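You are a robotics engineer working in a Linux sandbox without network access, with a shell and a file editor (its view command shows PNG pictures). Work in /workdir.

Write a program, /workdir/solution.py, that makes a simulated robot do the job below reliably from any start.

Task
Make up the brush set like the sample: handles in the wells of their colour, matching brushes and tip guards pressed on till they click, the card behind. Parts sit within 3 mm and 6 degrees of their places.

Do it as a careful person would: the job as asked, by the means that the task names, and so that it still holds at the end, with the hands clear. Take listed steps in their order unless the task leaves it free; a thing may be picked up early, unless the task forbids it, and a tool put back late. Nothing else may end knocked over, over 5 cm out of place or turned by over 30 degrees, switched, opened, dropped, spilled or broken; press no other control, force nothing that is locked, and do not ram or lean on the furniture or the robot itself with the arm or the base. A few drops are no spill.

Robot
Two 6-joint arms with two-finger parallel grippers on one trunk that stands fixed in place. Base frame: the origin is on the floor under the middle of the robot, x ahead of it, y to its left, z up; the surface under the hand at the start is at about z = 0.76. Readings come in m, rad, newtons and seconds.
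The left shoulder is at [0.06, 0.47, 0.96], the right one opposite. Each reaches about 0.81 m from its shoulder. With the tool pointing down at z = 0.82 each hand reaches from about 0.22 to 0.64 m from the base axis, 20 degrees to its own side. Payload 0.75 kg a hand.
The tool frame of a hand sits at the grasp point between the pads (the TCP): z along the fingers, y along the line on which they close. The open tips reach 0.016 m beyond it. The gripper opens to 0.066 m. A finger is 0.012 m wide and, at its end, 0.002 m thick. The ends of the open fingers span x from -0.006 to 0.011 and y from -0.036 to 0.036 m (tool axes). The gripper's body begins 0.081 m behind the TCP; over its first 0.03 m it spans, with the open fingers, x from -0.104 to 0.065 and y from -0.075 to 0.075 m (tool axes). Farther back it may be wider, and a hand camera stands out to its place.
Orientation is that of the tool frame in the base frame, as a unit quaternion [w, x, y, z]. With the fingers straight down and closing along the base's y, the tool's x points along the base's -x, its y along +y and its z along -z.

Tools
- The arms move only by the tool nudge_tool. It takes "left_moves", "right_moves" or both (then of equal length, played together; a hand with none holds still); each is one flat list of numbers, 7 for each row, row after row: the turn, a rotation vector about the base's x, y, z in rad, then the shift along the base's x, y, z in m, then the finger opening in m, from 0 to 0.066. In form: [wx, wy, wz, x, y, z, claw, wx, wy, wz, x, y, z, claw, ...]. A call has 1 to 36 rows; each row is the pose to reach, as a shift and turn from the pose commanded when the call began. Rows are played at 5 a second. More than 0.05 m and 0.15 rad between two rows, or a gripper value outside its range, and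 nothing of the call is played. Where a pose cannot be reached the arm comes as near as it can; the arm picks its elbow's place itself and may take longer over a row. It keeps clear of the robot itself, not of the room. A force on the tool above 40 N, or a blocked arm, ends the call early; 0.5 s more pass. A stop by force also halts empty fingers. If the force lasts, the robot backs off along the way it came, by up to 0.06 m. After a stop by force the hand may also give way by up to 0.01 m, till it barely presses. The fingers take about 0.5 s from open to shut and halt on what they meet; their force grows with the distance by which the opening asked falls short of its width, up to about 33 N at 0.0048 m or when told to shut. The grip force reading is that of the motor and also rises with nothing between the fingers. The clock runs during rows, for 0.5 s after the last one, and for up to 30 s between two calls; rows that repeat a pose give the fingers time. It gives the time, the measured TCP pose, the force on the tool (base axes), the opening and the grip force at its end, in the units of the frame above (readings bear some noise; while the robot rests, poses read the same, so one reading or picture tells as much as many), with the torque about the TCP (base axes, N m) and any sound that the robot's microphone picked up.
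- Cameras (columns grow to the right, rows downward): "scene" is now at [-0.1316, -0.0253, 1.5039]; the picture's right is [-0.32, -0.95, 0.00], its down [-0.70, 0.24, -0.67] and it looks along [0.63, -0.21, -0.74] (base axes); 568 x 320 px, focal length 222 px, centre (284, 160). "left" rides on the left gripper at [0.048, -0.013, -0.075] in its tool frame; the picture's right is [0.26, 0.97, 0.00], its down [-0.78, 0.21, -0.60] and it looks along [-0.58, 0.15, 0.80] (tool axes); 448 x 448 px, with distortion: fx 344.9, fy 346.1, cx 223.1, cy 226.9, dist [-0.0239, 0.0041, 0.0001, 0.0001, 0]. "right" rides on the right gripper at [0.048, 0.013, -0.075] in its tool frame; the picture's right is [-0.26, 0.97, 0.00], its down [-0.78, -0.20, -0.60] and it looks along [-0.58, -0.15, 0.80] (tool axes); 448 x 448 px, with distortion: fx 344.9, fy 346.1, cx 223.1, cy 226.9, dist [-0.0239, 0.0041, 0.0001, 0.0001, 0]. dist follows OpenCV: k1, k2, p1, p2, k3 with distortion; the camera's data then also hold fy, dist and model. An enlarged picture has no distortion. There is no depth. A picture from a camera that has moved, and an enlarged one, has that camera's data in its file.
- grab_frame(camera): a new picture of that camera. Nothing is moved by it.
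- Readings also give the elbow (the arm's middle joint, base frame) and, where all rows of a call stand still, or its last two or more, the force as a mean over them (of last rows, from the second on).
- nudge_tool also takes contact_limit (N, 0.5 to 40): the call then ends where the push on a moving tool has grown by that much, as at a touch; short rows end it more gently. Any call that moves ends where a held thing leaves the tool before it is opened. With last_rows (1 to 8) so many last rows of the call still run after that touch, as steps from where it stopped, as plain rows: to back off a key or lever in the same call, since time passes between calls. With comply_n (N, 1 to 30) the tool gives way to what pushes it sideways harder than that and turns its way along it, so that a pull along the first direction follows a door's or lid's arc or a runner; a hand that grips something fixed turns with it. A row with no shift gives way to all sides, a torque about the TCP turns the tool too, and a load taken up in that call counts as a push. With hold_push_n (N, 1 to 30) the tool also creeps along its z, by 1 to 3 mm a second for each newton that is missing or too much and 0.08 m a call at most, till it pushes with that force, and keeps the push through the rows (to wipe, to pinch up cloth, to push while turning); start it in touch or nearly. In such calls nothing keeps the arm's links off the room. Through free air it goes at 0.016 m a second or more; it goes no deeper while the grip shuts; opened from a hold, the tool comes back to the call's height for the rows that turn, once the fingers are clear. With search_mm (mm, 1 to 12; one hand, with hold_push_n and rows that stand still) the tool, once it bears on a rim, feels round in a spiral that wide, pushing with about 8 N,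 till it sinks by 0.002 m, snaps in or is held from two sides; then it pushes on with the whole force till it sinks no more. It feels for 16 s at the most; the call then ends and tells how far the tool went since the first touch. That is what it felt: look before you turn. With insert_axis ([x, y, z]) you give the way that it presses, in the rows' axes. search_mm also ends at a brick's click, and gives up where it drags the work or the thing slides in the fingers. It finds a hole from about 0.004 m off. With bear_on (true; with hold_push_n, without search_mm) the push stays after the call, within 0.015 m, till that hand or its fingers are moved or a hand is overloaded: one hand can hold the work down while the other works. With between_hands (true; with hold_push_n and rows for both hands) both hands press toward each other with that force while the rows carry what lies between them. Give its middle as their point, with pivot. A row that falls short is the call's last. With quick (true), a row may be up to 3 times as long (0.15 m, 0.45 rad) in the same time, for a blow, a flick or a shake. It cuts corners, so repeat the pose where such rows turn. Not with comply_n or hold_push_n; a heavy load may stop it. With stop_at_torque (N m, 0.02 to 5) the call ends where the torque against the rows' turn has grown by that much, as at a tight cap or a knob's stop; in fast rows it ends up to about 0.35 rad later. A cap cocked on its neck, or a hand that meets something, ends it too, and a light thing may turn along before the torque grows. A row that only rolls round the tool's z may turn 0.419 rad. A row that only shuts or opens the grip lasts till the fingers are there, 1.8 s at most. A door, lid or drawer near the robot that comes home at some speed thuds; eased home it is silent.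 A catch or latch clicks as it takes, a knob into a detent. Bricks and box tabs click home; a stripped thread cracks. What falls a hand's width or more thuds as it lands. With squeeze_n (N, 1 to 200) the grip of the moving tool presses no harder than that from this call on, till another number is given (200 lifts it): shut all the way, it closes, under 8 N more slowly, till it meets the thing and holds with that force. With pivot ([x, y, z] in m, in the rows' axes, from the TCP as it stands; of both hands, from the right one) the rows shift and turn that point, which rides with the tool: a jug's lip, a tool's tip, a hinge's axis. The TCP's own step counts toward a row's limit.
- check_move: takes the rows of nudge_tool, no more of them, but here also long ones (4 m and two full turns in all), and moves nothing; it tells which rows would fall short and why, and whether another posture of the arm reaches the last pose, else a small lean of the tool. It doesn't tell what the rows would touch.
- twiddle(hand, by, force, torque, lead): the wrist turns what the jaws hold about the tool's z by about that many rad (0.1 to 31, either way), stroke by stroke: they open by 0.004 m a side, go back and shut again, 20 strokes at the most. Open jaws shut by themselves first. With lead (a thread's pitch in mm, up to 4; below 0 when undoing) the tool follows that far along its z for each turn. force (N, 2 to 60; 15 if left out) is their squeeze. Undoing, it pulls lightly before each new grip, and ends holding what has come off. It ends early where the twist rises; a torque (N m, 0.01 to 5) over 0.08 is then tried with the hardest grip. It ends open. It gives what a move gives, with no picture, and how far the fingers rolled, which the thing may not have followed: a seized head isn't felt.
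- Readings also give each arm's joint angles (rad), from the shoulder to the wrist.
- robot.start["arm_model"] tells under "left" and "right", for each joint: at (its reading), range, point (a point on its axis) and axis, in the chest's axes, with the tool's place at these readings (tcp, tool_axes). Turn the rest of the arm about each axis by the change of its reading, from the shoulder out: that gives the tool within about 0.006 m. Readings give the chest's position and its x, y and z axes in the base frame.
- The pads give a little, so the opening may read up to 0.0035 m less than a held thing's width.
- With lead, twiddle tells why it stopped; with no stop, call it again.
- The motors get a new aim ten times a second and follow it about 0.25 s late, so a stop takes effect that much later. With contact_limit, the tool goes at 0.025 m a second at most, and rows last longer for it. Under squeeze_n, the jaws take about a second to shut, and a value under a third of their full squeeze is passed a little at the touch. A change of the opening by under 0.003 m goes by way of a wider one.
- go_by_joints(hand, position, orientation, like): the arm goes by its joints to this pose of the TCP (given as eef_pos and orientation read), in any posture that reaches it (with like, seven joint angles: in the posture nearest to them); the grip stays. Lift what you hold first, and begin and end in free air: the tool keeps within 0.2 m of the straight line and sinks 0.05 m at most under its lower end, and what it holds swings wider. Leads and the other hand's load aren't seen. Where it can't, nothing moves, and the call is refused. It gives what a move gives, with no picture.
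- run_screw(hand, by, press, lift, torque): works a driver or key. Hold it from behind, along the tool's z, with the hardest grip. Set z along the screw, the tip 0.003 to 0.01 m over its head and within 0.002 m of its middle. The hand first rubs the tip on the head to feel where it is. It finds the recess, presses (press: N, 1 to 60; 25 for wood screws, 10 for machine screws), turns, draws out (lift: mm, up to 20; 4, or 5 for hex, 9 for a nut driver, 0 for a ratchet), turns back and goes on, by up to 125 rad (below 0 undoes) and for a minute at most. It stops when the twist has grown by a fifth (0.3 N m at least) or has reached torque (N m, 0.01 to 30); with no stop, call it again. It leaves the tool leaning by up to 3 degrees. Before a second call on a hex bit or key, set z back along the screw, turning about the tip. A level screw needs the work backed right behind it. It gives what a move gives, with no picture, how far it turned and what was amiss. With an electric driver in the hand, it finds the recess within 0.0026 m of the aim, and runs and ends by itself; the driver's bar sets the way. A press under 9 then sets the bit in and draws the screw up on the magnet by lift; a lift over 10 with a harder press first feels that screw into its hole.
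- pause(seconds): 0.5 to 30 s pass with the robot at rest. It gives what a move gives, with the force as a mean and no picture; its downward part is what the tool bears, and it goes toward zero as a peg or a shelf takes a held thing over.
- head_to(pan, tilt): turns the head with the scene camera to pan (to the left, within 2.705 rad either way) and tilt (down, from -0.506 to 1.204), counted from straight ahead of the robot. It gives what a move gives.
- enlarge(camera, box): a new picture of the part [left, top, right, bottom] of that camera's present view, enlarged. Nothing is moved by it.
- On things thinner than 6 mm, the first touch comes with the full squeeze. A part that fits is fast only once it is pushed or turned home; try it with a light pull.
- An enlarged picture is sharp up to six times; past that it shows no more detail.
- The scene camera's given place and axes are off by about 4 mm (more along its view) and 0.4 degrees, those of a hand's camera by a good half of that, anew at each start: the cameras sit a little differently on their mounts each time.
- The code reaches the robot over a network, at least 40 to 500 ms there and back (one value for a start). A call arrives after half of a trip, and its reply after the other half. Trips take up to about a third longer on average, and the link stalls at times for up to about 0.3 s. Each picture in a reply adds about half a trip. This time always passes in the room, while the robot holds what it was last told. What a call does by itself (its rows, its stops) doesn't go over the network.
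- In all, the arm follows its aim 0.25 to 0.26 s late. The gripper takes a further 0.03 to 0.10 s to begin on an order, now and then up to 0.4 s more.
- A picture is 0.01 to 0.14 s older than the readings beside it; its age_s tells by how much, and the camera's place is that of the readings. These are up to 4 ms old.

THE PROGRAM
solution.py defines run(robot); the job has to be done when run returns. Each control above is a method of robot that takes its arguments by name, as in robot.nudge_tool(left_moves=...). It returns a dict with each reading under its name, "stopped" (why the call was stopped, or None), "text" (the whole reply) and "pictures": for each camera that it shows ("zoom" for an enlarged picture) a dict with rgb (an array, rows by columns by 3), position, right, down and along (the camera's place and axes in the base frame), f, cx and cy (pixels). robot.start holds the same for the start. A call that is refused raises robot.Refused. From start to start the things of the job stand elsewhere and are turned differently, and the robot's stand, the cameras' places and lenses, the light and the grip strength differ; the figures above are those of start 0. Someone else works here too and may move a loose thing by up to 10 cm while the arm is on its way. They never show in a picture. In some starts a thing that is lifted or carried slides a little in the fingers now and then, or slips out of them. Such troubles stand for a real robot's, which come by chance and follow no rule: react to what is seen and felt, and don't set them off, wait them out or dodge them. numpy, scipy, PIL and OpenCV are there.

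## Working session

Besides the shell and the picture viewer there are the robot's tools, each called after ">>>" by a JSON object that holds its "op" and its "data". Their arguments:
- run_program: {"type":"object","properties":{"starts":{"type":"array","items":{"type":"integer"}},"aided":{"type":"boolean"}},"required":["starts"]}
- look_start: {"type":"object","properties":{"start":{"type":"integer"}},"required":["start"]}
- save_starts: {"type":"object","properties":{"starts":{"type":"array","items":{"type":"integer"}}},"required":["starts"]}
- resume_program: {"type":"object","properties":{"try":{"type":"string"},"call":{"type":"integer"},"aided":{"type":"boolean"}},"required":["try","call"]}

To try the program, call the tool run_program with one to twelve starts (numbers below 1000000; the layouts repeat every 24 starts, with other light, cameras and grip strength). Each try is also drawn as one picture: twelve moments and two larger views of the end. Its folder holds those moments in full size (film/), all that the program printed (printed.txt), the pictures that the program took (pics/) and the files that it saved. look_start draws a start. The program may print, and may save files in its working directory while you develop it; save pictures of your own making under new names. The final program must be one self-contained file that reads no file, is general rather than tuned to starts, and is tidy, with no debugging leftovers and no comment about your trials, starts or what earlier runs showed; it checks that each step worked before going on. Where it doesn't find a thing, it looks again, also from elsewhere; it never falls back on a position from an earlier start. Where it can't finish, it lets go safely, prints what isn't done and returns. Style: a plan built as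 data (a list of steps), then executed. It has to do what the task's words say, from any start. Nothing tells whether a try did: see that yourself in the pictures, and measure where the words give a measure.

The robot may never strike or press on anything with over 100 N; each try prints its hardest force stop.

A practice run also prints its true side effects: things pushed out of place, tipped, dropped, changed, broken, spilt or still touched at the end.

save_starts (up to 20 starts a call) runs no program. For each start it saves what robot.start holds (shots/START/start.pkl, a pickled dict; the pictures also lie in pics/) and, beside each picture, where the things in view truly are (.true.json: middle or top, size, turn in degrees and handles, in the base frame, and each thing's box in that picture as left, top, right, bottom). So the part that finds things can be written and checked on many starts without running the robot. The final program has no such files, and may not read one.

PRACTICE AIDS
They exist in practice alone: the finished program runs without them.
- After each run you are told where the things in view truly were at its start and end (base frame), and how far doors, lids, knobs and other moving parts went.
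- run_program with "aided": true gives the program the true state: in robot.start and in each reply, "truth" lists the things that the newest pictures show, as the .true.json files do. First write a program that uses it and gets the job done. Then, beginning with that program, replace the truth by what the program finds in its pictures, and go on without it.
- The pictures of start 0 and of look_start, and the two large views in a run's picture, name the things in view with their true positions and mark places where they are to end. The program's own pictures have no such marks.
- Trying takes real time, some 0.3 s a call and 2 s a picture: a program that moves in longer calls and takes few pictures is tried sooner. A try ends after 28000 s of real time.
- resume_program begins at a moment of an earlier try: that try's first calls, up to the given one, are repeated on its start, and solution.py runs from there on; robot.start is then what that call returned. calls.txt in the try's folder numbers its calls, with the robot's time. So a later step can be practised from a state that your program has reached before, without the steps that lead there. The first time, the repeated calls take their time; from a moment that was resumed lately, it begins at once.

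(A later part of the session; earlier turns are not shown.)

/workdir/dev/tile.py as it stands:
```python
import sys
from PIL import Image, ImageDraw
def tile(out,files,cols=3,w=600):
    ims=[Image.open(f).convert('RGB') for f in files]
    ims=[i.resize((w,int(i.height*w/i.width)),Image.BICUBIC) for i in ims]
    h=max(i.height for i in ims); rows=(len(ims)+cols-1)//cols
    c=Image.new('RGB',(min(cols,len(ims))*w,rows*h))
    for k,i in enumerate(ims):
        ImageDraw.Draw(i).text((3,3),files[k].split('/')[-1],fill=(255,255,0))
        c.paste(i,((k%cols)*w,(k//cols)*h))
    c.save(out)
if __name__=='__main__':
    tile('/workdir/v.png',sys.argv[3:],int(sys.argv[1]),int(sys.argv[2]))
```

>>> {"op": "run_program", "data": {"starts": [100,101,102,103,104,105,106,107,108,109,110,111]}}

```text
start 100: the program ran to its end; ended at 828 s after 446 calls; force stops 0; side effects: none; picture: runs/024_start100/film.png
truly, at the start (base frame, m): empty brush stand middle [0.401, -0.151, 0.778], turned 53.0 degrees; red handle middle [0.505, 0.071, 0.809], turned -88.0 degrees; yellow handle middle [0.502, 0.179, 0.809], turned -88.0 degrees; green handle middle [0.507, 0.017, 0.809], turned -88.0 degrees; blue handle middle [0.503, 0.125, 0.809], turned -88.0 degrees; header card middle [0.47, -0.394, 0.826], turned -92.0 degrees; thin nylon brush middle [0.36, -0.363, 0.837], turned -92.0 degrees; red tip guard middle [0.412, 0.014, 0.777], turned -88.0 degrees; slim nylon brush middle [0.357, -0.471, 0.837], turned -92.0 degrees; yellow tip guard middle [0.4, 0.102, 0.777], turned 95.0 degrees; medium nylon brush middle [0.362, -0.309, 0.837], turned -92.0 degrees; green tip guard middle [0.407, 0.176, 0.777], turned -88.0 degrees; thick nylon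 brush middle [0.359, -0.417, 0.837], turned -92.0 degrees; blue tip guard middle [0.41, 0.068, 0.777], turned -88.0 degrees; handle board middle [0.459, 0.096, 0.77], turned -88.0 degrees; brush board middle [0.41, -0.392, 0.772], turned -92.0 degrees
truly, at the end (base frame, m): empty brush stand middle [0.401, -0.151, 0.778], turned 53.0 degrees; red handle middle [0.365, -0.215, 0.808], turned -146.0 degrees; yellow handle middle [0.395, -0.177, 0.808], turned -136.0 degrees; green handle middle [0.424, -0.138, 0.808], turned -67.0 degrees; blue handle middle [0.453, -0.1, 0.808], turned 172.0 degrees; header card middle [0.384, -0.139, 0.825], turned 53.0 degrees; thin nylon brush middle [0.365, -0.215, 0.901], turned -119.0 degrees; red tip guard middle [0.365, -0.215, 0.968], turned -96.0 degrees; slim nylon brush middle [0.395, -0.177, 0.901], turned 172.0 degrees; yellow tip guard middle [0.395, -0.177, 0.968], turned 77.0 degrees; medium nylon brush middle [0.424, -0.138, 0.901], turned -179.0 degrees; green tip guard middle [0.424, -0.138, 0.968], turned -67.0 degrees; thick nylon brush middle [0.453, -0.1, 0.901], turned -179.0 degrees; blue tip guard middle [0.453, -0.1, 0.968], turned -106.0 degrees; brush board middle [0.408, -0.391, 0.772], turned -92.0 degrees
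truly, parts that move: bench drawer slides from 0 (shut) to 250 (open) mm: 0 at the start, 0 to 0 on the way, 0 at the end; black feeder lever turns from 0 (shut) to 8 (open) degrees: -0 at the start, -0 to -0 on the way, -0 at the end; picker slide slides from 0 (shut) to 22 (open) mm: -0 at the start, -0 to -0 on the way, -0 at the end; blue rod lock knob turns from 0 (shut) to 120 (open) degrees: -0 at the start, -0 to -0 on the way, -0 at the end

start 101: the program ran to its end; ended at 1217 s after 661 calls; force stops 0; side effects: none; picture: runs/024_start101/film.png
truly, at the start (base frame, m): empty brush stand middle [0.421, -0.129, 0.778], turned -170.0 degrees; red handle middle [0.467, 0.075, 0.809], turned -82.0 degrees; yellow handle middle [0.452, 0.182, 0.809], turned -82.0 degrees; green handle middle [0.474, 0.022, 0.809], turned -82.0 degrees; blue handle middle [0.459, 0.129, 0.809], turned -82.0 degrees; header card middle [0.511, -0.381, 0.826], turned -89.0 degrees; thin nylon brush middle [0.401, -0.355, 0.837], turned -89.0 degrees; red tip guard middle [0.38, 0.009, 0.777], turned -82.0 degrees; slim nylon brush middle [0.402, -0.463, 0.837], turned -89.0 degrees; yellow tip guard middle [0.365, 0.116, 0.777], turned -82.0 degrees; medium nylon brush middle [0.401, -0.301, 0.837], turned -89.0 degrees; green tip guard middle [0.376, 0.175, 0.777], turned 27.0 degrees; thick nylon brush middle [0.402, -0.409, 0.837], turned -89.0 degrees; blue tip guard middle [0.373, 0.062, 0.777], turned -82.0 degrees; handle board middle [0.418, 0.096, 0.77], turned -82.0 degrees; brush board middle [0.451, -0.382, 0.772], turned -89.0 degrees
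truly, at the end (base frame, m): empty brush stand middle [0.421, -0.129, 0.778], turned -170.0 degrees; red handle middle [0.49, -0.105, 0.808], turned -139.0 degrees; yellow handle middle [0.442, -0.113, 0.808], turned -62.0 degrees; green handle middle [0.394, -0.122, 0.808], turned -111.0 degrees; blue handle middle [0.348, -0.131, 0.808], turned -172.0 degrees; header card middle [0.424, -0.151, 0.826], turned -170.0 degrees; thin nylon brush middle [0.49, -0.105, 0.901], turned -13.0 degrees; red tip guard middle [0.49, -0.105, 0.968], turned -120.0 degrees; slim nylon brush middle [0.442, -0.113, 0.901], turned -10.0 degrees; yellow tip guard middle [0.442, -0.113, 0.968], turned 165.0 degrees; medium nylon brush middle [0.394, -0.122, 0.901], turned 24.0 degrees; green tip guard middle [0.394, -0.122, 0.968], turned 6.0 degrees; thick nylon brush middle [0.348, -0.131, 0.901], turned -49.0 degrees; blue tip guard middle [0.348, -0.131, 0.968], turned -26.0 degrees
truly, parts that move: bench drawer slides from 0 (shut) to 250 (open) mm: 0 at the start, 0 to 0 on the way, 0 at the end; black feeder lever turns from 0 (shut) to 8 (open) degrees: -0 at the start, -0 to -0 on the way, -0 at the end; white clamp lever turns from 0 (shut) to 60 (open) degrees: 0 at the start, 0 to 0 on the way, 0 at the end
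the yellow handle is not where it was
the red handle is not where it was
the red handle is not where it was
the red handle is not where it was
the red brush did not stay in its place
the blue guard is not in the hand as it should be
the yellow guard is not in the hand as it should be
the red guard is not in the hand as it should be
the yellow guard is not in the hand as it should be
the blue guard is not in the hand as it should be
the blue guard is not in the hand as it should be
the blue guard is not in the hand as it should be

start 102: the program ran to its end; ended at 813 s after 399 calls; force stops 0; side effects: none; picture: runs/024_start102/film.png
truly, at the start (base frame, m): empty brush stand middle [0.377, -0.113, 0.778], turned 142.0 degrees; red handle middle [0.4, 0.135, 0.809], turned -94.0 degrees; yellow handle middle [0.406, 0.243, 0.809], turned -94.0 degrees; green handle middle [0.396, 0.081, 0.809], turned -94.0 degrees; blue handle middle [0.403, 0.189, 0.809], turned -94.0 degrees; header card middle [0.424, -0.35, 0.826], turned -90.0 degrees; thin nylon brush middle [0.314, -0.323, 0.837], turned -90.0 degrees; red tip guard middle [0.301, 0.088, 0.777], turned -94.0 degrees; slim nylon brush middle [0.314, -0.431, 0.837], turned -90.0 degrees; yellow tip guard middle [0.308, 0.195, 0.777], turned -94.0 degrees; medium nylon brush middle [0.314, -0.269, 0.837], turned -90.0 degrees; thick nylon brush middle [0.314, -0.377, 0.837], turned -90.0 degrees; blue tip guard middle [0.305, 0.141, 0.777], turned -94.0 degrees; brush board middle [0.364, -0.35, 0.772], turned -90.0 degrees; handle board middle [0.356, 0.165, 0.77], turned -94.0 degrees; half-bald tube brush middle [0.56, 0.065, 0.768], turned -90.0 degrees
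truly, at the end (base frame, m): empty brush stand middle [0.377, -0.113, 0.778], turned 142.0 degrees; red handle middle [0.44, -0.149, 0.808], turned -152.0 degrees; yellow handle middle [0.403, -0.119, 0.808], turned -142.0 degrees; green handle middle [0.365, -0.09, 0.808], turned -41.0 degrees; blue handle middle [0.327, -0.06, 0.808], turned -98.0 degrees; header card middle [0.363, -0.13, 0.825], turned 142.0 degrees; thin nylon brush middle [0.44, -0.149, 0.901], turned 22.0 degrees; red tip guard middle [0.44, -0.149, 0.968], turned -122.0 degrees; slim nylon brush middle [0.403, -0.119, 0.901], turned -109.0 degrees; yellow tip guard middle [0.403, -0.119, 0.968], turned -103.0 degrees; medium nylon brush middle [0.365, -0.09, 0.901], turned -48.0 degrees; green tip guard middle [0.365, -0.09, 0.968], turned 130.0 degrees; thick nylon brush middle [0.327, -0.06, 0.901], turned -38.0 degrees; blue tip guard middle [0.327, -0.06, 0.968], turned -112.0 degrees
truly, parts that move: bench drawer slides from 0 (shut) to 250 (open) mm: 0 at the start, 0 to 0 on the way, 0 at the end; black feeder lever turns from 0 (shut) to 8 (open) degrees: -0 at the start, -0 to -0 on the way, -0 at the end; green start button slides from 0 (shut) to 3 (open) mm: -0 at the start, -0 to -0 on the way, -0 at the end; hook spindle turns from 0 (shut) to 360 (open) degrees: 0 at the start, 0 to 0 on the way, 0 at the end; blue rod lock knob turns from 0 (shut) to 120 (open) degrees: -0 at the start, -0 to -0 on the way, -0 at the end; taped feeder weight slides from 50 (shut) to 158 (open) mm: 49.4 at the start, 49.4 to 49.4 on the way, 49.4 at the end

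start 103: the program ran to its end; ended at 849 s after 463 calls; force stops 0; side effects: none; picture: runs/024_start103/film.png
truly, at the start (base frame, m): empty brush stand middle [0.434, -0.14, 0.778], turned 123.0 degrees; red handle middle [0.452, 0.087, 0.809], turned -90.0 degrees; yellow handle middle [0.452, 0.195, 0.809], turned -90.0 degrees; green handle middle [0.452, 0.033, 0.809], turned -90.0 degrees; blue handle middle [0.452, 0.141, 0.809], turned -90.0 degrees; header card middle [0.486, -0.44, 0.826], turned -96.0 degrees; thin nylon brush middle [0.379, -0.402, 0.837], turned -96.0 degrees; red tip guard middle [0.357, 0.033, 0.777], turned -90.0 degrees; slim nylon brush middle [0.368, -0.51, 0.837], turned -96.0 degrees; yellow tip guard middle [0.357, 0.141, 0.777], turned -90.0 degrees; medium nylon brush middle [0.384, -0.348, 0.837], turned -96.0 degrees; green tip guard middle [0.371, 0.203, 0.777], turned 126.0 degrees; thick nylon brush middle [0.374, -0.456, 0.837], turned -96.0 degrees; blue tip guard middle [0.357, 0.087, 0.777], turned -90.0 degrees; handle board middle [0.407, 0.114, 0.77], turned -90.0 degrees; brush board middle [0.426, -0.434, 0.772], turned -96.0 degrees
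truly, at the end (base frame, m): empty brush stand middle [0.434, -0.14, 0.778], turned 123.0 degrees; red handle middle [0.482, -0.194, 0.808], turned -146.0 degrees; yellow handle middle [0.457, -0.154, 0.808], turned -60.0 degrees; green handle middle [0.43, -0.113, 0.808], turned -117.0 degrees; blue handle middle [0.404, -0.074, 0.808], turned -59.0 degrees; header card middle [0.416, -0.152, 0.825], turned 123.0 degrees; thin nylon brush middle [0.482, -0.194, 0.901], turned 57.0 degrees; red tip guard middle [0.482, -0.194, 0.968], turned -107.0 degrees; slim nylon brush middle [0.456, -0.154, 0.901], turned -3.0 degrees; yellow tip guard middle [0.456, -0.154, 0.968], turned -127.0 degrees; medium nylon brush middle [0.43, -0.113, 0.901], turned -73.0 degrees; green tip guard middle [0.43, -0.113, 0.968], turned 177.0 degrees; thick nylon brush middle [0.404, -0.074, 0.901], turned -89.0 degrees; blue tip guard middle [0.404, -0.074, 0.968], turned -118.0 degrees; brush board middle [0.425, -0.435, 0.772], turned -96.0 degrees
truly, parts that move: bench drawer slides from 0 (shut) to 250 (open) mm: 0 at the start, 0 to 0 on the way, 0 at the end; black feeder lever turns from 0 (shut) to 8 (open) degrees: -0 at the start, -0 to -0 on the way, -0 at the end; blue rod lock knob turns from 0 (shut) to 120 (open) degrees: -0 at the start, -0 to -0 on the way, -0 at the end
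the green guard is not where it was

start 104: the program ran to its end; ended at 965 s after 444 calls; force stops 0; side effects: none; picture: runs/024_start104/film.png
truly, at the start (base frame, m): empty brush stand middle [0.418, -0.121, 0.778], turned 153.0 degrees; red handle middle [0.508, 0.104, 0.809], turned -96.0 degrees; yellow handle middle [0.519, 0.211, 0.809], turned -96.0 degrees; green handle middle [0.503, 0.05, 0.809], turned -96.0 degrees; blue handle middle [0.513, 0.157, 0.809], turned -96.0 degrees; header card middle [0.482, -0.463, 0.826], turned -102.0 degrees; thin nylon brush middle [0.38, -0.413, 0.837], turned -102.0 degrees; red tip guard middle [0.424, 0.057, 0.777], turned -19.0 degrees; slim nylon brush middle [0.358, -0.519, 0.837], turned -102.0 degrees; yellow tip guard middle [0.419, 0.166, 0.777], turned -96.0 degrees; medium nylon brush middle [0.391, -0.36, 0.837], turned -102.0 degrees; green tip guard middle [0.424, 0.22, 0.777], turned -96.0 degrees; thick nylon brush middle [0.369, -0.466, 0.837], turned -102.0 degrees; blue tip guard middle [0.414, 0.113, 0.777], turned -96.0 degrees; handle board middle [0.466, 0.135, 0.77], turned -96.0 degrees; half-bald tube brush middle [0.61, 0.015, 0.768], turned -90.0 degrees
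truly, at the end (base frame, m): empty brush stand middle [0.418, -0.121, 0.778], turned 153.0 degrees; red handle middle [0.487, -0.144, 0.808], turned -53.0 degrees; yellow handle middle [0.445, -0.121, 0.808], turned 164.0 degrees; green handle middle [0.402, -0.1, 0.808], turned -24.0 degrees; blue handle middle [0.359, -0.078, 0.808], turned -82.0 degrees; header card middle [0.408, -0.14, 0.825], turned 153.0 degrees; thin nylon brush middle [0.487, -0.144, 0.901], turned 70.0 degrees; red tip guard middle [0.487, -0.144, 0.968], turned -45.0 degrees; slim nylon brush middle [0.445, -0.121, 0.901], turned 28.0 degrees; yellow tip guard middle [0.445, -0.121, 0.968], turned -77.0 degrees; medium nylon brush middle [0.402, -0.1, 0.901], turned -28.0 degrees; green tip guard middle [0.402, -0.1, 0.968], turned 177.0 degrees; thick nylon brush middle [0.359, -0.078, 0.901], turned -68.0 degrees; blue tip guard middle [0.359, -0.078, 0.968], turned -132.0 degrees; brush board middle [0.423, -0.45, 0.772], turned -103.0 degrees
truly, parts that move: bench drawer slides from 0 (shut) to 250 (open) mm: 0 at the start, 0 to 0 on the way, 0 at the end; black feeder lever turns from 0 (shut) to 8 (open) degrees: -0 at the start, -0 to -0 on the way, -0 at the end; blue rod lock knob turns from 0 (shut) to 120 (open) degrees: -0 at the start, -0 to -0 on the way, -0 at the end
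the blue guard is not where it was

start 105: the program ran to its end; ended at 794 s after 418 calls; force stops 0; side effects: none; picture: runs/024_start105/film.png
truly, at the start (base frame, m): empty brush stand middle [0.383, -0.209, 0.778], turned -153.0 degrees; red handle middle [0.435, 0.059, 0.809], turned -84.0 degrees; yellow handle middle [0.425, 0.166, 0.809], turned -84.0 degrees; green handle middle [0.44, 0.005, 0.809], turned -84.0 degrees; blue handle middle [0.43, 0.112, 0.809], turned -84.0 degrees; header card middle [0.433, -0.463, 0.826], turned -95.0 degrees; thin nylon brush middle [0.326, -0.427, 0.837], turned -95.0 degrees; slim nylon brush middle [0.317, -0.535, 0.837], turned -95.0 degrees; medium nylon brush middle [0.33, -0.373, 0.837], turned -95.0 degrees; thick nylon brush middle [0.321, -0.481, 0.837], turned -95.0 degrees; brush board middle [0.373, -0.458, 0.772], turned -95.0 degrees; bristle hank middle [0.568, 0.335, 0.774], turned -90.0 degrees; paper band middle [0.568, 0.335, 0.774], turned -90.0 degrees; cup lid middle [0.695, 0.367, 0.884], turned -90.0 degrees; bristle hank middle [0.55, 0.272, 0.774], turned -20.0 degrees; paper band middle [0.55, 0.272, 0.774], turned -20.0 degrees
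truly, at the end (base frame, m): empty brush stand middle [0.383, -0.209, 0.778], turned -153.0 degrees; red handle middle [0.442, -0.166, 0.808], turned -129.0 degrees; yellow handle middle [0.398, -0.188, 0.808], turned -139.0 degrees; green handle middle [0.356, -0.21, 0.808], turned -97.0 degrees; blue handle middle [0.313, -0.232, 0.808], turned -148.0 degrees; header card middle [0.392, -0.228, 0.825], turned -153.0 degrees; thin nylon brush middle [0.442, -0.166, 0.901], turned -67.0 degrees; red tip guard middle [0.442, -0.166, 0.968], turned -108.0 degrees; slim nylon brush middle [0.398, -0.188, 0.901], turned -69.0 degrees; yellow tip guard middle [0.398, -0.188, 0.968], turned -108.0 degrees; medium nylon brush middle [0.356, -0.21, 0.901], turned -40.0 degrees; green tip guard middle [0.356, -0.21, 0.968], turned -127.0 degrees; thick nylon brush middle [0.313, -0.232, 0.901], turned -170.0 degrees; blue tip guard middle [0.313, -0.232, 0.968], turned -149.0 degrees; brush board middle [0.367, -0.456, 0.772], turned -96.0 degrees
truly, parts that move: blue rod lock knob turns from 0 (shut) to 120 (open) degrees: -0 at the start, -0 to -0 on the way, -0 at the end; bench drawer slides from 0 (shut) to 250 (open) mm: 0 at the start, 0 to 0 on the way, 0 at the end; black feeder lever turns from 0 (shut) to 8 (open) degrees: -0 at the start, -0 to -0 on the way, -0 at the end; picker slide slides from 0 (shut) to 22 (open) mm: -0 at the start, -0 to -0 on the way, -0 at the end; taped feeder weight slides from 50 (shut) to 158 (open) mm: 49.4 at the start, 49.4 to 49.4 on the way, 49.4 at the end

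start 106: the program ran to its end; ended at 837 s after 439 calls; force stops 0; side effects: none; picture: runs/024_start106/film.png
truly, at the start (base frame, m): empty brush stand middle [0.431, -0.152, 0.778], turned 47.0 degrees; red handle middle [0.472, 0.095, 0.809], turned -101.0 degrees; yellow handle middle [0.492, 0.201, 0.809], turned -101.0 degrees; green handle middle [0.461, 0.042, 0.809], turned -101.0 degrees; blue handle middle [0.482, 0.148, 0.809], turned -101.0 degrees; header card middle [0.486, -0.408, 0.826], turned -83.0 degrees; thin nylon brush middle [0.374, -0.394, 0.837], turned -83.0 degrees; red tip guard middle [0.368, 0.06, 0.777], turned -101.0 degrees; slim nylon brush middle [0.386, -0.501, 0.837], turned -83.0 degrees; yellow tip guard middle [0.386, 0.148, 0.777], turned -159.0 degrees; medium nylon brush middle [0.368, -0.34, 0.837], turned -83.0 degrees; green tip guard middle [0.398, 0.219, 0.777], turned -101.0 degrees; thick nylon brush middle [0.38, -0.447, 0.837], turned -83.0 degrees; blue tip guard middle [0.378, 0.113, 0.777], turned -101.0 degrees; handle board middle [0.432, 0.13, 0.77], turned -101.0 degrees; brush board middle [0.427, -0.415, 0.772], turned -83.0 degrees
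truly, at the end (base frame, m): empty brush stand middle [0.431, -0.152, 0.778], turned 47.0 degrees; red handle middle [0.39, -0.212, 0.808], turned -155.0 degrees; yellow handle middle [0.424, -0.177, 0.808], turned -145.0 degrees; green handle middle [0.455, -0.142, 0.808], turned -132.0 degrees; blue handle middle [0.487, -0.106, 0.808], turned 145.0 degrees; header card middle [0.415, -0.138, 0.825], turned 47.0 degrees; thin nylon brush middle [0.39, -0.212, 0.901], turned -16.0 degrees; red tip guard middle [0.39, -0.212, 0.968], turned -124.0 degrees; slim nylon brush middle [0.424, -0.177, 0.901], turned -67.0 degrees; yellow tip guard middle [0.424, -0.177, 0.968], turned -172.0 degrees; medium nylon brush middle [0.455, -0.142, 0.901], turned -81.0 degrees; green tip guard middle [0.455, -0.142, 0.968], turned -154.0 degrees; thick nylon brush middle [0.487, -0.106, 0.901], turned -97.0 degrees; blue tip guard middle [0.487, -0.106, 0.968], turned -125.0 degrees; brush board middle [0.427, -0.415, 0.772], turned -83.0 degrees
truly, parts that move: bench drawer slides from 0 (shut) to 250 (open) mm: 0 at the start, 0 to 0 on the way, 0 at the end; black feeder lever turns from 0 (shut) to 8 (open) degrees: -0 at the start, -0 to -0 on the way, -0 at the end; picker slide slides from 0 (shut) to 22 (open) mm: -0 at the start, -0 to -0 on the way, -0 at the end; green start button slides from 0 (shut) to 3 (open) mm: -0 at the start, -0 to -0 on the way, -0 at the end

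start 107: the program ran to its end; ended at 828 s after 439 calls; force stops 0; side effects: none; picture: runs/024_start107/film.png
truly, at the start (base frame, m): empty brush stand middle [0.406, -0.126, 0.778], turned 105.0 degrees; red handle middle [0.49, 0.131, 0.809], turned -88.0 degrees; yellow handle middle [0.485, 0.239, 0.809], turned -88.0 degrees; green handle middle [0.492, 0.077, 0.809], turned -88.0 degrees; blue handle middle [0.488, 0.185, 0.809], turned -88.0 degrees; header card middle [0.47, -0.412, 0.826], turned -92.0 degrees; thin nylon brush middle [0.361, -0.381, 0.837], turned -92.0 degrees; red tip guard middle [0.397, 0.073, 0.777], turned -88.0 degrees; slim nylon brush middle [0.357, -0.489, 0.837], turned -92.0 degrees; yellow tip guard middle [0.393, 0.181, 0.777], turned -88.0 degrees; medium nylon brush middle [0.363, -0.327, 0.837], turned -92.0 degrees; green tip guard middle [0.391, 0.235, 0.777], turned -88.0 degrees; thick nylon brush middle [0.359, -0.435, 0.837], turned -92.0 degrees; blue tip guard middle [0.395, 0.127, 0.777], turned -88.0 degrees; handle board middle [0.444, 0.156, 0.77], turned -88.0 degrees; brush board middle [0.41, -0.41, 0.772], turned -92.0 degrees
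truly, at the end (base frame, m): empty brush stand middle [0.406, -0.126, 0.778], turned 105.0 degrees; red handle middle [0.434, -0.192, 0.808], turned -140.0 degrees; yellow handle middle [0.422, -0.146, 0.808], turned -74.0 degrees; green handle middle [0.411, -0.099, 0.808], turned -53.0 degrees; blue handle middle [0.398, -0.053, 0.808], turned -86.0 degrees; header card middle [0.385, -0.131, 0.825], turned 105.0 degrees; thin nylon brush middle [0.434, -0.192, 0.901], turned -58.0 degrees; red tip guard middle [0.434, -0.192, 0.968], turned -103.0 degrees; slim nylon brush middle [0.422, -0.146, 0.901], turned -47.0 degrees; yellow tip guard middle [0.422, -0.146, 0.968], turned -70.0 degrees; medium nylon brush middle [0.41, -0.099, 0.901], turned -118.0 degrees; green tip guard middle [0.41, -0.099, 0.968], turned -164.0 degrees; thick nylon brush middle [0.398, -0.053, 0.901], turned -168.0 degrees; blue tip guard middle [0.398, -0.053, 0.968], turned -64.0 degrees; brush board middle [0.411, -0.41, 0.772], turned -93.0 degrees
truly, parts that move: bench drawer slides from 0 (shut) to 250 (open) mm: 0 at the start, 0 to 0 on the way, 0 at the end; black feeder lever turns from 0 (shut) to 8 (open) degrees: -0 at the start, -0 to -0 on the way, -0 at the end
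the yellow guard is not where it was

start 108: the program ran to its end; ended at 917 s after 442 calls; force stops 0; side effects: none; picture: runs/024_start108/film.png
truly, at the start (base frame, m): empty brush stand middle [0.362, -0.125, 0.778], turned 102.0 degrees; red handle middle [0.484, 0.131, 0.809], turned -94.0 degrees; yellow handle middle [0.491, 0.238, 0.809], turned -94.0 degrees; green handle middle [0.48, 0.077, 0.809], turned -94.0 degrees; blue handle middle [0.488, 0.185, 0.809], turned -94.0 degrees; header card middle [0.467, -0.404, 0.826], turned -93.0 degrees; thin nylon brush middle [0.359, -0.37, 0.837], turned -93.0 degrees; red tip guard middle [0.397, 0.093, 0.777], turned 52.0 degrees; slim nylon brush middle [0.352, -0.478, 0.837], turned -93.0 degrees; yellow tip guard middle [0.393, 0.191, 0.777], turned -94.0 degrees; medium nylon brush middle [0.362, -0.317, 0.837], turned -93.0 degrees; green tip guard middle [0.413, 0.244, 0.777], turned 50.0 degrees; thick nylon brush middle [0.356, -0.424, 0.837], turned -93.0 degrees; blue tip guard middle [0.389, 0.137, 0.777], turned -94.0 degrees; brush board middle [0.407, -0.4, 0.772], turned -93.0 degrees; handle board middle [0.441, 0.161, 0.77], turned -94.0 degrees
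truly, at the end (base frame, m): empty brush stand middle [0.362, -0.125, 0.778], turned 102.0 degrees; red handle middle [0.388, -0.194, 0.808], turned -92.0 degrees; yellow handle middle [0.378, -0.147, 0.808], turned -180.0 degrees; green handle middle [0.368, -0.099, 0.808], turned -85.0 degrees; blue handle middle [0.358, -0.053, 0.808], turned -88.0 degrees; header card middle [0.342, -0.13, 0.825], turned 102.0 degrees; thin nylon brush middle [0.388, -0.194, 0.901], turned -122.0 degrees; red tip guard middle [0.388, -0.194, 0.968], turned 35.0 degrees; slim nylon brush middle [0.378, -0.147, 0.901], turned -140.0 degrees; yellow tip guard middle [0.378, -0.147, 0.968], turned -51.0 degrees; medium nylon brush middle [0.368, -0.099, 0.901], turned -132.0 degrees; green tip guard middle [0.368, -0.099, 0.968], turned 41.0 degrees; thick nylon brush middle [0.358, -0.053, 0.901], turned -162.0 degrees; blue tip guard middle [0.358, -0.053, 0.968], turned -82.0 degrees
truly, parts that move: bench drawer slides from 0 (shut) to 250 (open) mm: 0 at the start, 0 to 0 on the way, 0 at the end; black feeder lever turns from 0 (shut) to 8 (open) degrees: -0 at the start, -0 to -0 on the way, -0 at the end; hook spindle turns from 0 (shut) to 360 (open) degrees: 0 at the start, 0 to 0 on the way, 0 at the end; taped feeder weight slides from 50 (shut) to 158 (open) mm: 49.4 at the start, 49.4 to 49.4 on the way, 49.4 at the end

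start 109: the program ran to its end; ended at 1096 s after 517 calls; force stops 0; side effects: none; picture: runs/024_start109/film.png
truly, at the start (base frame, m): empty brush stand middle [0.364, -0.129, 0.778], turned -91.0 degrees; red handle middle [0.502, 0.085, 0.809], turned -89.0 degrees; yellow handle middle [0.5, 0.193, 0.809], turned -89.0 degrees; green handle middle [0.504, 0.031, 0.809], turned -89.0 degrees; blue handle middle [0.501, 0.139, 0.809], turned -89.0 degrees; header card middle [0.485, -0.406, 0.826], turned -84.0 degrees; thin nylon brush middle [0.373, -0.392, 0.837], turned -84.0 degrees; red tip guard middle [0.399, 0.037, 0.777], turned 12.0 degrees; slim nylon brush middle [0.385, -0.499, 0.837], turned -84.0 degrees; yellow tip guard middle [0.406, 0.137, 0.777], turned -89.0 degrees; medium nylon brush middle [0.367, -0.338, 0.837], turned -84.0 degrees; green tip guard middle [0.408, 0.205, 0.777], turned 155.0 degrees; thick nylon brush middle [0.303, -0.497, 0.777], turned 110.0 degrees; blue tip guard middle [0.407, 0.083, 0.777], turned -89.0 degrees; handle board middle [0.457, 0.111, 0.77], turned -89.0 degrees; brush board middle [0.426, -0.413, 0.772], turned -84.0 degrees
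truly, at the end (base frame, m): empty brush stand middle [0.364, -0.129, 0.778], turned -91.0 degrees; red handle middle [0.355, -0.057, 0.808], turned -90.0 degrees; yellow handle middle [0.353, -0.105, 0.808], turned -146.0 degrees; green handle middle [0.352, -0.152, 0.808], turned -54.0 degrees; blue handle middle [0.351, -0.201, 0.808], turned -100.0 degrees; header card middle [0.485, -0.406, 0.826], turned -84.0 degrees; thin nylon brush middle [0.355, -0.057, 0.901], turned 174.0 degrees; slim nylon brush middle [0.257, 0.018, 0.75], turned -124.0 degrees; medium nylon brush middle [0.352, -0.152, 0.901], turned -39.0 degrees; thick nylon brush middle [0.303, -0.495, 0.778], turned 110.0 degrees; brush board middle [0.426, -0.413, 0.772], turned -84.0 degrees
truly, parts that move: bench drawer slides from 0 (shut) to 250 (open) mm: 0 at the start, 0 to 0 on the way, 0 at the end; black feeder lever turns from 0 (shut) to 8 (open) degrees: -0 at the start, -0 to -0 on the way, -0 at the end; picker slide slides from 0 (shut) to 22 (open) mm: -0 at the start, -0 to -0 on the way, -0 at the end
the yellow brush does not go in
the yellow brush is not where it was
the yellow brush is not where it was
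the yellow brush is not where it was
the yellow brush is not where it was
the yellow brush is not where it was
the yellow brush is not where it was
the yellow brush is not where it was
the yellow brush is not where it was
the yellow brush is not where it was
the yellow brush is not where it was
the yellow brush is not where it was
the yellow brush is not where it was
the yellow brush is not where it was
the yellow brush is not where it was
the yellow brush is not where it was
not done: press the brushes into the handles
not done: press the tip guards onto the brushes
not done: stand the card in the slot behind them

start 110: the program ran to its end; ended at 859 s after 418 calls; force stops 0; side effects: none; picture: runs/024_start110/film.png
truly, at the start (base frame, m): empty brush stand middle [0.37, -0.114, 0.778], turned 11.0 degrees; red handle middle [0.42, 0.068, 0.809], turned -97.0 degrees; yellow handle middle [0.434, 0.175, 0.809], turned -97.0 degrees; green handle middle [0.413, 0.015, 0.809], turned -97.0 degrees; blue handle middle [0.427, 0.122, 0.809], turned -97.0 degrees; header card middle [0.453, -0.491, 0.826], turned -89.0 degrees; thin nylon brush middle [0.343, -0.467, 0.837], turned -89.0 degrees; red tip guard middle [0.319, 0.027, 0.777], turned -97.0 degrees; slim nylon brush middle [0.345, -0.575, 0.837], turned -89.0 degrees; yellow tip guard middle [0.354, 0.151, 0.777], turned -158.0 degrees; medium nylon brush middle [0.341, -0.413, 0.837], turned -89.0 degrees; green tip guard middle [0.34, 0.188, 0.777], turned -97.0 degrees; thick nylon brush middle [0.344, -0.521, 0.837], turned -89.0 degrees; blue tip guard middle [0.346, 0.09, 0.777], turned 102.0 degrees; handle board middle [0.379, 0.101, 0.77], turned -97.0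 degrees; bench drawer middle [0.358, -0.12, 0.669], slid to 0.0 (shut 0.0, open 0.25)
truly, at the end (base frame, m): empty brush stand middle [0.37, -0.114, 0.778], turned 11.0 degrees; red handle middle [0.302, -0.138, 0.808], turned -67.0 degrees; yellow handle middle [0.349, -0.13, 0.808], turned -179.0 degrees; green handle middle [0.396, -0.12, 0.808], turned -107.0 degrees; blue handle middle [0.443, -0.112, 0.808], turned -148.0 degrees; header card middle [0.366, -0.094, 0.825], turned 11.0 degrees; thin nylon brush middle [0.302, -0.138, 0.901], turned -108.0 degrees; red tip guard middle [0.302, -0.138, 0.968], turned -106.0 degrees; slim nylon brush middle [0.349, -0.13, 0.901], turned -78.0 degrees; yellow tip guard middle [0.349, -0.13, 0.968], turned 161.0 degrees; medium nylon brush middle [0.396, -0.12, 0.901], turned -59.0 degrees; green tip guard middle [0.396, -0.12, 0.968], turned -109.0 degrees; thick nylon brush middle [0.443, -0.111, 0.901], turned -48.0 degrees; blue tip guard middle [0.443, -0.111, 0.968], turned 61.0 degrees; brush board middle [0.39, -0.492, 0.772], turned -89.0 degrees
truly, parts that move: bench drawer slides from 0 (shut) to 250 (open) mm: 0 at the start, 0 to 0 on the way, 0 at the end; black feeder lever turns from 0 (shut) to 8 (open) degrees: -0 at the start, -0 to -0 on the way, -0 at the end

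start 111: the program ran to its end; ended at 826 s after 436 calls; force stops 0; side effects: none; picture: runs/024_start111/film.png
truly, at the start (base frame, m): empty brush stand middle [0.378, -0.151, 0.778], turned 133.0 degrees; red handle middle [0.421, 0.058, 0.809], turned -95.0 degrees; yellow handle middle [0.43, 0.165, 0.809], turned -95.0 degrees; green handle middle [0.416, 0.004, 0.809], turned -95.0 degrees; blue handle middle [0.426, 0.112, 0.809], turned -95.0 degrees; header card middle [0.438, -0.453, 0.826], turned -76.0 degrees; thin nylon brush middle [0.325, -0.454, 0.837], turned -76.0 degrees; red tip guard middle [0.321, 0.012, 0.777], turned -95.0 degrees; slim nylon brush middle [0.351, -0.559, 0.837], turned -76.0 degrees; yellow tip guard middle [0.343, 0.132, 0.777], turned 88.0 degrees; medium nylon brush middle [0.311, -0.402, 0.837], turned -76.0 degrees; green tip guard middle [0.336, 0.174, 0.777], turned -95.0 degrees; thick nylon brush middle [0.338, -0.506, 0.837], turned -76.0 degrees; blue tip guard middle [0.326, 0.066, 0.777], turned -95.0 degrees; handle board middle [0.378, 0.089, 0.77], turned -95.0 degrees; brush board middle [0.38, -0.468, 0.772], turned -76.0 degrees
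truly, at the end (base frame, m): empty brush stand middle [0.378, -0.151, 0.778], turned 133.0 degrees; red handle middle [0.435, -0.196, 0.808], turned -90.0 degrees; yellow handle middle [0.403, -0.161, 0.808], turned -41.0 degrees; green handle middle [0.37, -0.126, 0.808], turned -103.0 degrees; blue handle middle [0.338, -0.091, 0.808], turned -77.0 degrees; header card middle [0.362, -0.165, 0.825], turned 133.0 degrees; thin nylon brush middle [0.435, -0.196, 0.901], turned -83.0 degrees; red tip guard middle [0.435, -0.196, 0.968], turned -123.0 degrees; slim nylon brush middle [0.403, -0.161, 0.901], turned -140.0 degrees; yellow tip guard middle [0.403, -0.161, 0.968], turned 71.0 degrees; medium nylon brush middle [0.37, -0.126, 0.901], turned -109.0 degrees; green tip guard middle [0.37, -0.126, 0.968], turned -113.0 degrees; thick nylon brush middle [0.338, -0.091, 0.901], turned -97.0 degrees; blue tip guard middle [0.338, -0.091, 0.968], turned -53.0 degrees; brush board middle [0.378, -0.467, 0.772], turned -76.0 degrees
truly, parts that move: bench drawer slides from 0 (shut) to 250 (open) mm: 0 at the start, 0 to 0 on the way, 0 at the end; black feeder lever turns from 0 (shut) to 8 (open) degrees: -0 at the start, -0 to -0 on the way, -0 at the end; white clamp lever turns from 0 (shut) to 60 (open) degrees: 0 at the start, 0 to 0 on the way, 0 at the end; blue rod lock knob turns from 0 (shut) to 120 (open) degrees: -0 at the start, -0 to -0 on the way, -0 at the end; taped feeder weight slides from 50 (shut) to 158 (open) mm: 49.4 at the start, 49.4 to 49.4 on the way, 49.4 at the end
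the card is not where it should be
```

```bash
cd /workdir && cp solution.py dev/solution_024.py && ls runs/024_start109 runs/024_start109/film && head -c 1500 runs/024_start109/calls.txt && cat runs/024_start109/printed.txt | head -30; ls runs/024_start109/pics | wc -l
```

```text
runs/024_start109:
calls.txt
film
film.png
pics
printed.txt
solution.py

runs/024_start109/film:
00_0s.png
01_35s.png
02_89s.png
03_128s.png
04_182s.png
05_253s.png
06_350s.png
07_492s.png
08_674s.png
09_803s.png
10_950s.png
11_1096s.png
1 1.7 s go_by_joints
2 4.5 s go_by_joints
3 6.0 s head_to
4 6.4 s grab_frame
5 6.9 s enlarge
6 7.5 s enlarge
7 8.1 s enlarge
8 11.1 s enlarge
9 13.6 s enlarge
10 17.8 s nudge_tool
11 18.2 s grab_frame
12 21.0 s nudge_tool
13 21.4 s grab_frame
14 24.8 s nudge_tool
15 25.2 s grab_frame
16 29.4 s nudge_tool
17 29.8 s grab_frame
18 35.1 s nudge_tool
19 40.4 s nudge_tool
20 40.9 s grab_frame
21 43.5 s nudge_tool
22 43.9 s grab_frame
23 47.3 s nudge_tool
24 47.7 s grab_frame
25 51.2 s nudge_tool
26 51.6 s grab_frame
27 57.7 s nudge_tool
28 58.1 s enlarge
29 58.6 s enlarge
30 59.2 s enlarge
31 62.7 s enlarge
32 74.6 s nudge_tool
33 75.0 s enlarge
34 76.7 s nudge_tool
35 78.8 s nudge_tool
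36 79.2 s enlarge
37 80.9 s nudge_tool
38 82.5 s nudge_tool
39 84.2 s nudge_tool
40 84.6 s enlarge
41 88.5 s nudge_tool
42 88.9 s grab_frame
43 91.4 s nudge_tool
44 91.8 s enlarge
45 94.1 s nudge_tool
46 96.2 s nudge_tool
47 98.3 s nudge_tool
48 100.4 s nudge_tool
49 102.5 s nudge_tool
50 104.5 s nudge_tool
51 106.6 s nudge_tool
52 108.3 s nudge_tool
53 109.6 s nudge_tool
54 111.5 s nudge_tool
55 113.0 s nudge_tool
56 114.5 s nudge_tool
57 115.8 s nudge_tool
58 117.5 s nudge_tool
59 119.2 s nudge_tool
60 119.6 s enlarge
61 128.0 s nudge_tool
62 133.8 s nudge_tool
63 134.2 s enlarge
64 136.0 s nudge_tool
65 138.1 s nudge_tool
66 140.1 s nudge_tool
67 140.5 s enlarge
68 142.3 s nudge_tool
69 144.0 s nudge_tool
70 145.7 s nudge_tool
71 146.1 s enlarge
72 151.8 s nudge_tool
73 152.2 s grab_frame
74 154.the yellow brush does not go in
the yellow brush is not where it was
the yellow brush is not where it was
the yellow brush is not where it was
the yellow brush is not where it was
the yellow brush is not where it was
the yellow brush is not where it was
the yellow brush is not where it was
the yellow brush is not where it was
the yellow brush is not where it was
the yellow brush is not where it was
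the yellow brush is not where it was
the yellow brush is not where it was
the yellow brush is not where it was
the yellow brush is not where it was
the yellow brush is not where it was
not done: press the brushes into the handles
not done: press the tip guards onto the brushes
not done: stand the card in the slot behind them
418
```

View /workdir/runs/024_start109/film.png

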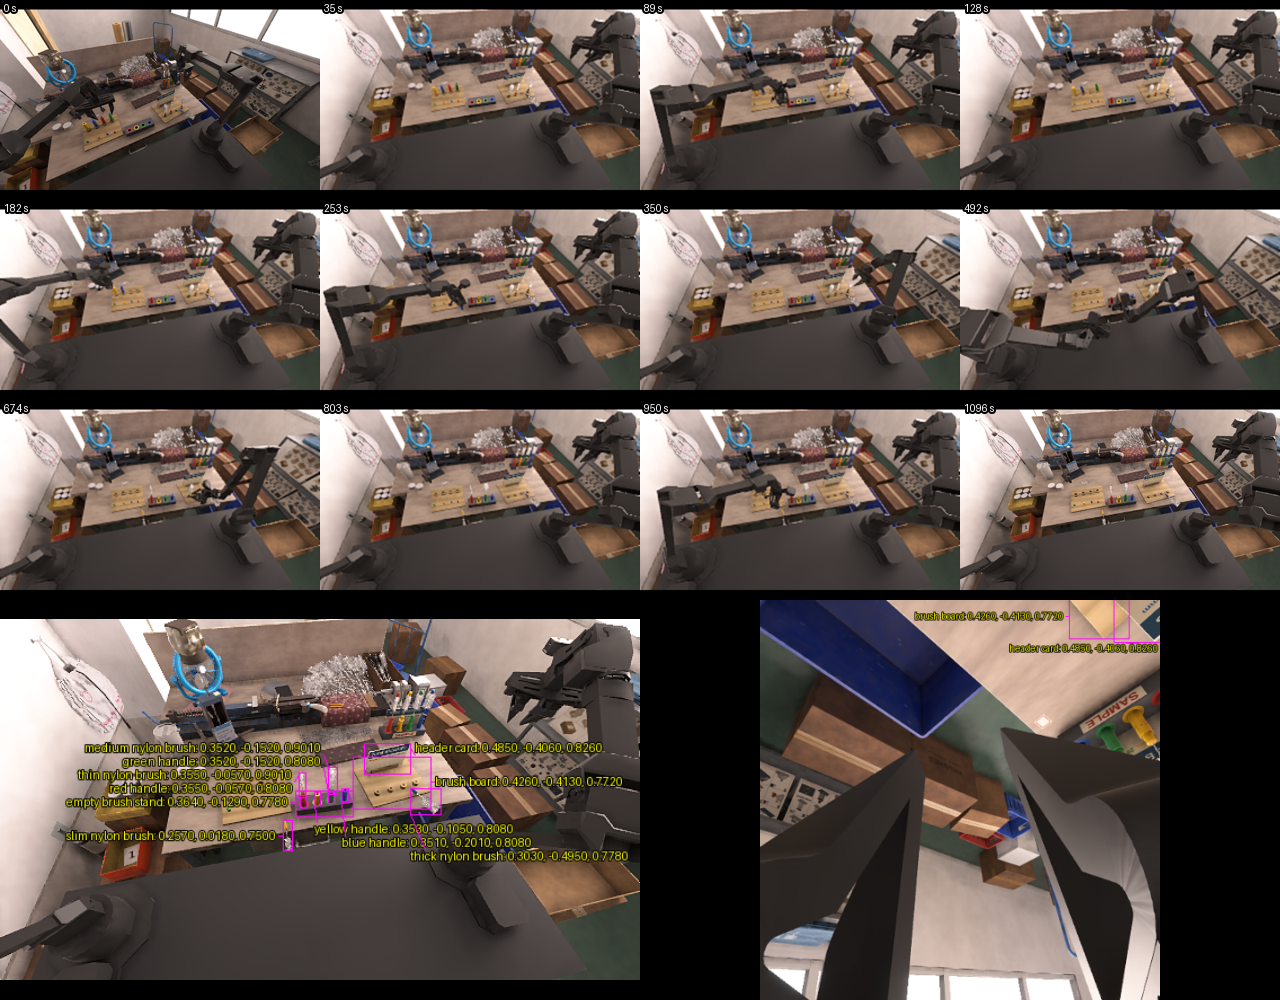

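```bash
cd /workdir && ls runs/024_start109/pics | grep png | tr '\n' ' '; sed -n '235,400p' runs/024_start109/calls.txt | awk '{printf "%s:%s:%s ", $1,$2,substr($4,1,2)}'
```

```text
000_left.png 000_right.png 000_scene.png 005_scene.png 006_zoom.png 007_zoom.png 008_zoom.png 009_zoom.png 010_zoom.png 013_right.png 016_right.png 018_right.png 021_right.png 026_left.png 028_left.png 031_left.png 033_left.png 036_zoom.png 037_zoom.png 038_zoom.png 039_zoom.png 042_zoom.png 045_zoom.png 050_zoom.png 053_left.png 055_zoom.png 076_zoom.png 080_zoom.png 085_zoom.png 090_zoom.png 093_right.png 095_zoom.png 107_zoom.png 111_zoom.png 115_zoom.png 120_zoom.png 122_left.png 125_zoom.png 143_zoom.png 145_zoom.png 149_zoom.png 153_zoom.png 155_zoom.png 162_zoom.png 166_zoom.png 170_zoom.png 175_zoom.png 177_right.png 179_zoom.png 184_zoom.png 186_left.png 187_zoom.png 198_zoom.png 201_zoom.png 203_zoom.png 204_zoom.png 205_zoom.png 206_zoom.png 209_zoom.png 213_zoom.png 217_zoom.png 221_right.png 223_right.png 232_zoom.png 234_zoom.png 235_zoom.png 237_zoom.png 238_zoom.png 240_zoom.png 241_zoom.png 244_zoom.png 245_zoom.png 250_zoom.png 252_zoom.png 253_zoom.png 255_zoom.png 256_zoom.png 259_zoom.png 260_zoom.png 262_zoom.png 263_zoom.png 269_zoom.png 271_zoom.png 272_zoom.png 275_zoom.png 276_zoom.png 283_zoom.png 288_zoom.png 296_zoom.png 302_zoom.png 311_zoom.png 319_zoom.png 320_zoom.png 322_zoom.png 323_zoom.png 324_zoom.png 325_zoom.png 328_zoom.png 335_zoom.png 339_zoom.png 340_zoom.png 341_zoom.png 342_zoom.png 343_zoom.png 345_zoom.png 349_zoom.png 353_zoom.png 356_right.png 358_right.png 374_zoom.png 377_zoom.png 382_zoom.png 386_zoom.png 388_right.png 390_right.png 401_zoom.png 406_zoom.png 408_zoom.png 412_zoom.png 413_zoom.png 414_zoom.png 415_zoom.png 416_zoom.png 418_zoom.png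 421_zoom.png 425_zoom.png 426_zoom.png 427_zoom.png 428_zoom.png 429_zoom.png 431_zoom.png 433_zoom.png 437_zoom.png 438_zoom.png 439_zoom.png 440_zoom.png 442_zoom.png 444_zoom.png 446_zoom.png 450_zoom.png 451_zoom.png 452_zoom.png 453_zoom.png 454_zoom.png 456_zoom.png 459_zoom.png 463_zoom.png 464_zoom.png 465_zoom.png 466_zoom.png 467_zoom.png 469_zoom.png 471_zoom.png 475_zoom.png 476_zoom.png 477_zoom.png 478_zoom.png 479_zoom.png 482_zoom.png 484_zoom.png 488_zoom.png 489_zoom.png 490_zoom.png 491_zoom.png 492_zoom.png 494_zoom.png 496_zoom.png 500_zoom.png 501_zoom.png 502_zoom.png 503_zoom.png 504_zoom.png 507_zoom.png 509_zoom.png 513_zoom.png 514_zoom.png 515_zoom.png 516_zoom.png 517_zoom.png 519_zoom.png 521_zoom.png 525_zoom.png 526_zoom.png 527_zoom.png 528_zoom.png 529_zoom.png 532_zoom.png 534_zoom.png 538_zoom.png 539_zoom.png 540_zoom.png 541_zoom.png 542_zoom.png 544_zoom.png 546_zoom.png 550_zoom.png 551_zoom.png 552_zoom.png 553_zoom.png 554_zoom.png 556_zoom.png 559_zoom.png 563_zoom.png 564_zoom.png 565_zoom.png 566_zoom.png 567_zoom.png 569_zoom.png 571_zoom.png 235:467.1:en 236:467.7:en 237:470.3:nu 238:472.4:nu 239:474.5:nu 240:476.1:nu 241:477.4:nu 242:478.9:nu 243:479.3:en 244:482.1:nu 245:483.8:nu 246:485.1:nu 247:486.6:nu 248:487.0:en 249:489.7:nu 250:491.8:nu 251:493.9:nu 252:495.6:nu 253:496.9:nu 254:498.4:nu 255:498.8:en 256:501.6:nu 257:503.7:nu 258:505.8:nu 259:507.5:nu 260:509.0:nu 261:509.4:en 262:512.2:nu 263:514.2:nu 264:516.4:nu 265:518.5:nu 266:520.1:nu 267:521.4:nu 268:523.0:nu 269:523.3:en 270:525.0:nu 271:526.5:nu 272:527.6:go 273:536.3:nu 274:537.4:nu 275:538.5:go 276:545.2:nu 277:545.6:en 278:546.2:en 279:546.7:en 280:551.8:en 281:552.4:en 282:554.1:en 283:563.0:nu 284:566.0:nu 285:566.4:en 286:569.2:nu 287:570.7:nu 288:572.0:nu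 289:573.7:nu 290:575.4:nu 291:575.7:en 292:577.5:nu 293:578.6:go 294:586.5:nu 295:586.8:en 296:587.4:en 297:588.0:en 298:593.0:en 299:593.5:en 300:603.9:nu 301:604.3:en 302:606.0:nu 303:608.1:nu 304:608.5:en 305:610.2:nu 306:611.9:nu 307:613.6:nu 308:614.0:en 309:624.1:nu 310:630.0:nu 311:630.4:gr 312:633.0:nu 313:633.3:gr 314:635.7:nu 315:637.8:nu 316:639.9:nu 317:641.9:nu 318:644.0:nu 319:646.1:nu 320:647.8:nu 321:649.1:nu 322:650.4:nu 323:651.9:nu 324:653.4:nu 325:654.7:nu 326:656.4:nu 327:658.1:nu 328:658.5:en 329:671.1:nu 330:672.2:nu 331:672.5:en 332:674.5:nu 333:676.5:nu 334:678.6:nu 335:679.0:en 336:681.0:nu 337:682.8:nu 338:684.9:nu 339:685.2:en 340:690.0:nu 341:690.4:gr 342:692.5:nu 343:692.9:gr 344:695.2:nu 345:697.3:nu 346:699.0:nu 347:700.3:nu 348:701.8:nu 349:703.1:nu 350:704.4:nu 351:705.7:nu 352:707.3:nu 353:709.0:nu 354:709.4:en 355:717.2:nu 356:718.3:go 357:724.2:nu 358:724.6:en 359:730.6:nu 360:731.0:en 361:732.7:nu 362:733.8:go 363:739.1:nu 364:739.5:en 365:740.1:en 366:740.6:en 367:745.5:en 368:746.1:en 369:753.5:nu 370:753.9:en 371:759.8:nu 372:760.2:en 373:762.0:nu 374:763.1:go 375:768.4:nu 376:768.8:en 377:769.5:en 378:770.1:en 379:774.8:en 380:775.5:en 381:782.6:nu 382:783.0:en 383:789.0:nu 384:789.4:en 385:791.1:nu 386:792.2:go 387:797.5:nu 388:797.9:en 389:798.4:en 390:799.0:en 391:803.4:en 392:804.0:en 393:811.3:nu 394:811.7:en 395:817.6:nu 396:818.0:en 397:819.7:nu 398:820.8:go 399:826.1:nu 400:826.5:en 
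```

```bash
cd /workdir/runs/024_start109/pics && python3 /workdir/dev/tile.py 5 300 209_zoom.png 213_zoom.png 217_zoom.png 221_right.png 223_right.png 232_zoom.png 234_zoom.png 235_zoom.png 237_zoom.png 238_zoom.png 240_zoom.png 241_zoom.png 244_zoom.png 245_zoom.png 250_zoom.png 252_zoom.png 253_zoom.png 255_zoom.png 256_zoom.png 259_zoom.png 260_zoom.png 262_zoom.png 263_zoom.png 269_zoom.png 271_zoom.png && cp /workdir/v.png /workdir/v2.png; python3 /workdir/dev/tile.py 5 300 272_zoom.png 275_zoom.png 276_zoom.png 283_zoom.png 288_zoom.png 296_zoom.png 302_zoom.png 311_zoom.png 319_zoom.png 320_zoom.png 322_zoom.png 323_zoom.png 324_zoom.png 325_zoom.png 328_zoom.png 335_zoom.png 339_zoom.png 340_zoom.png 341_zoom.png 342_zoom.png
```

```text
(no output)
```

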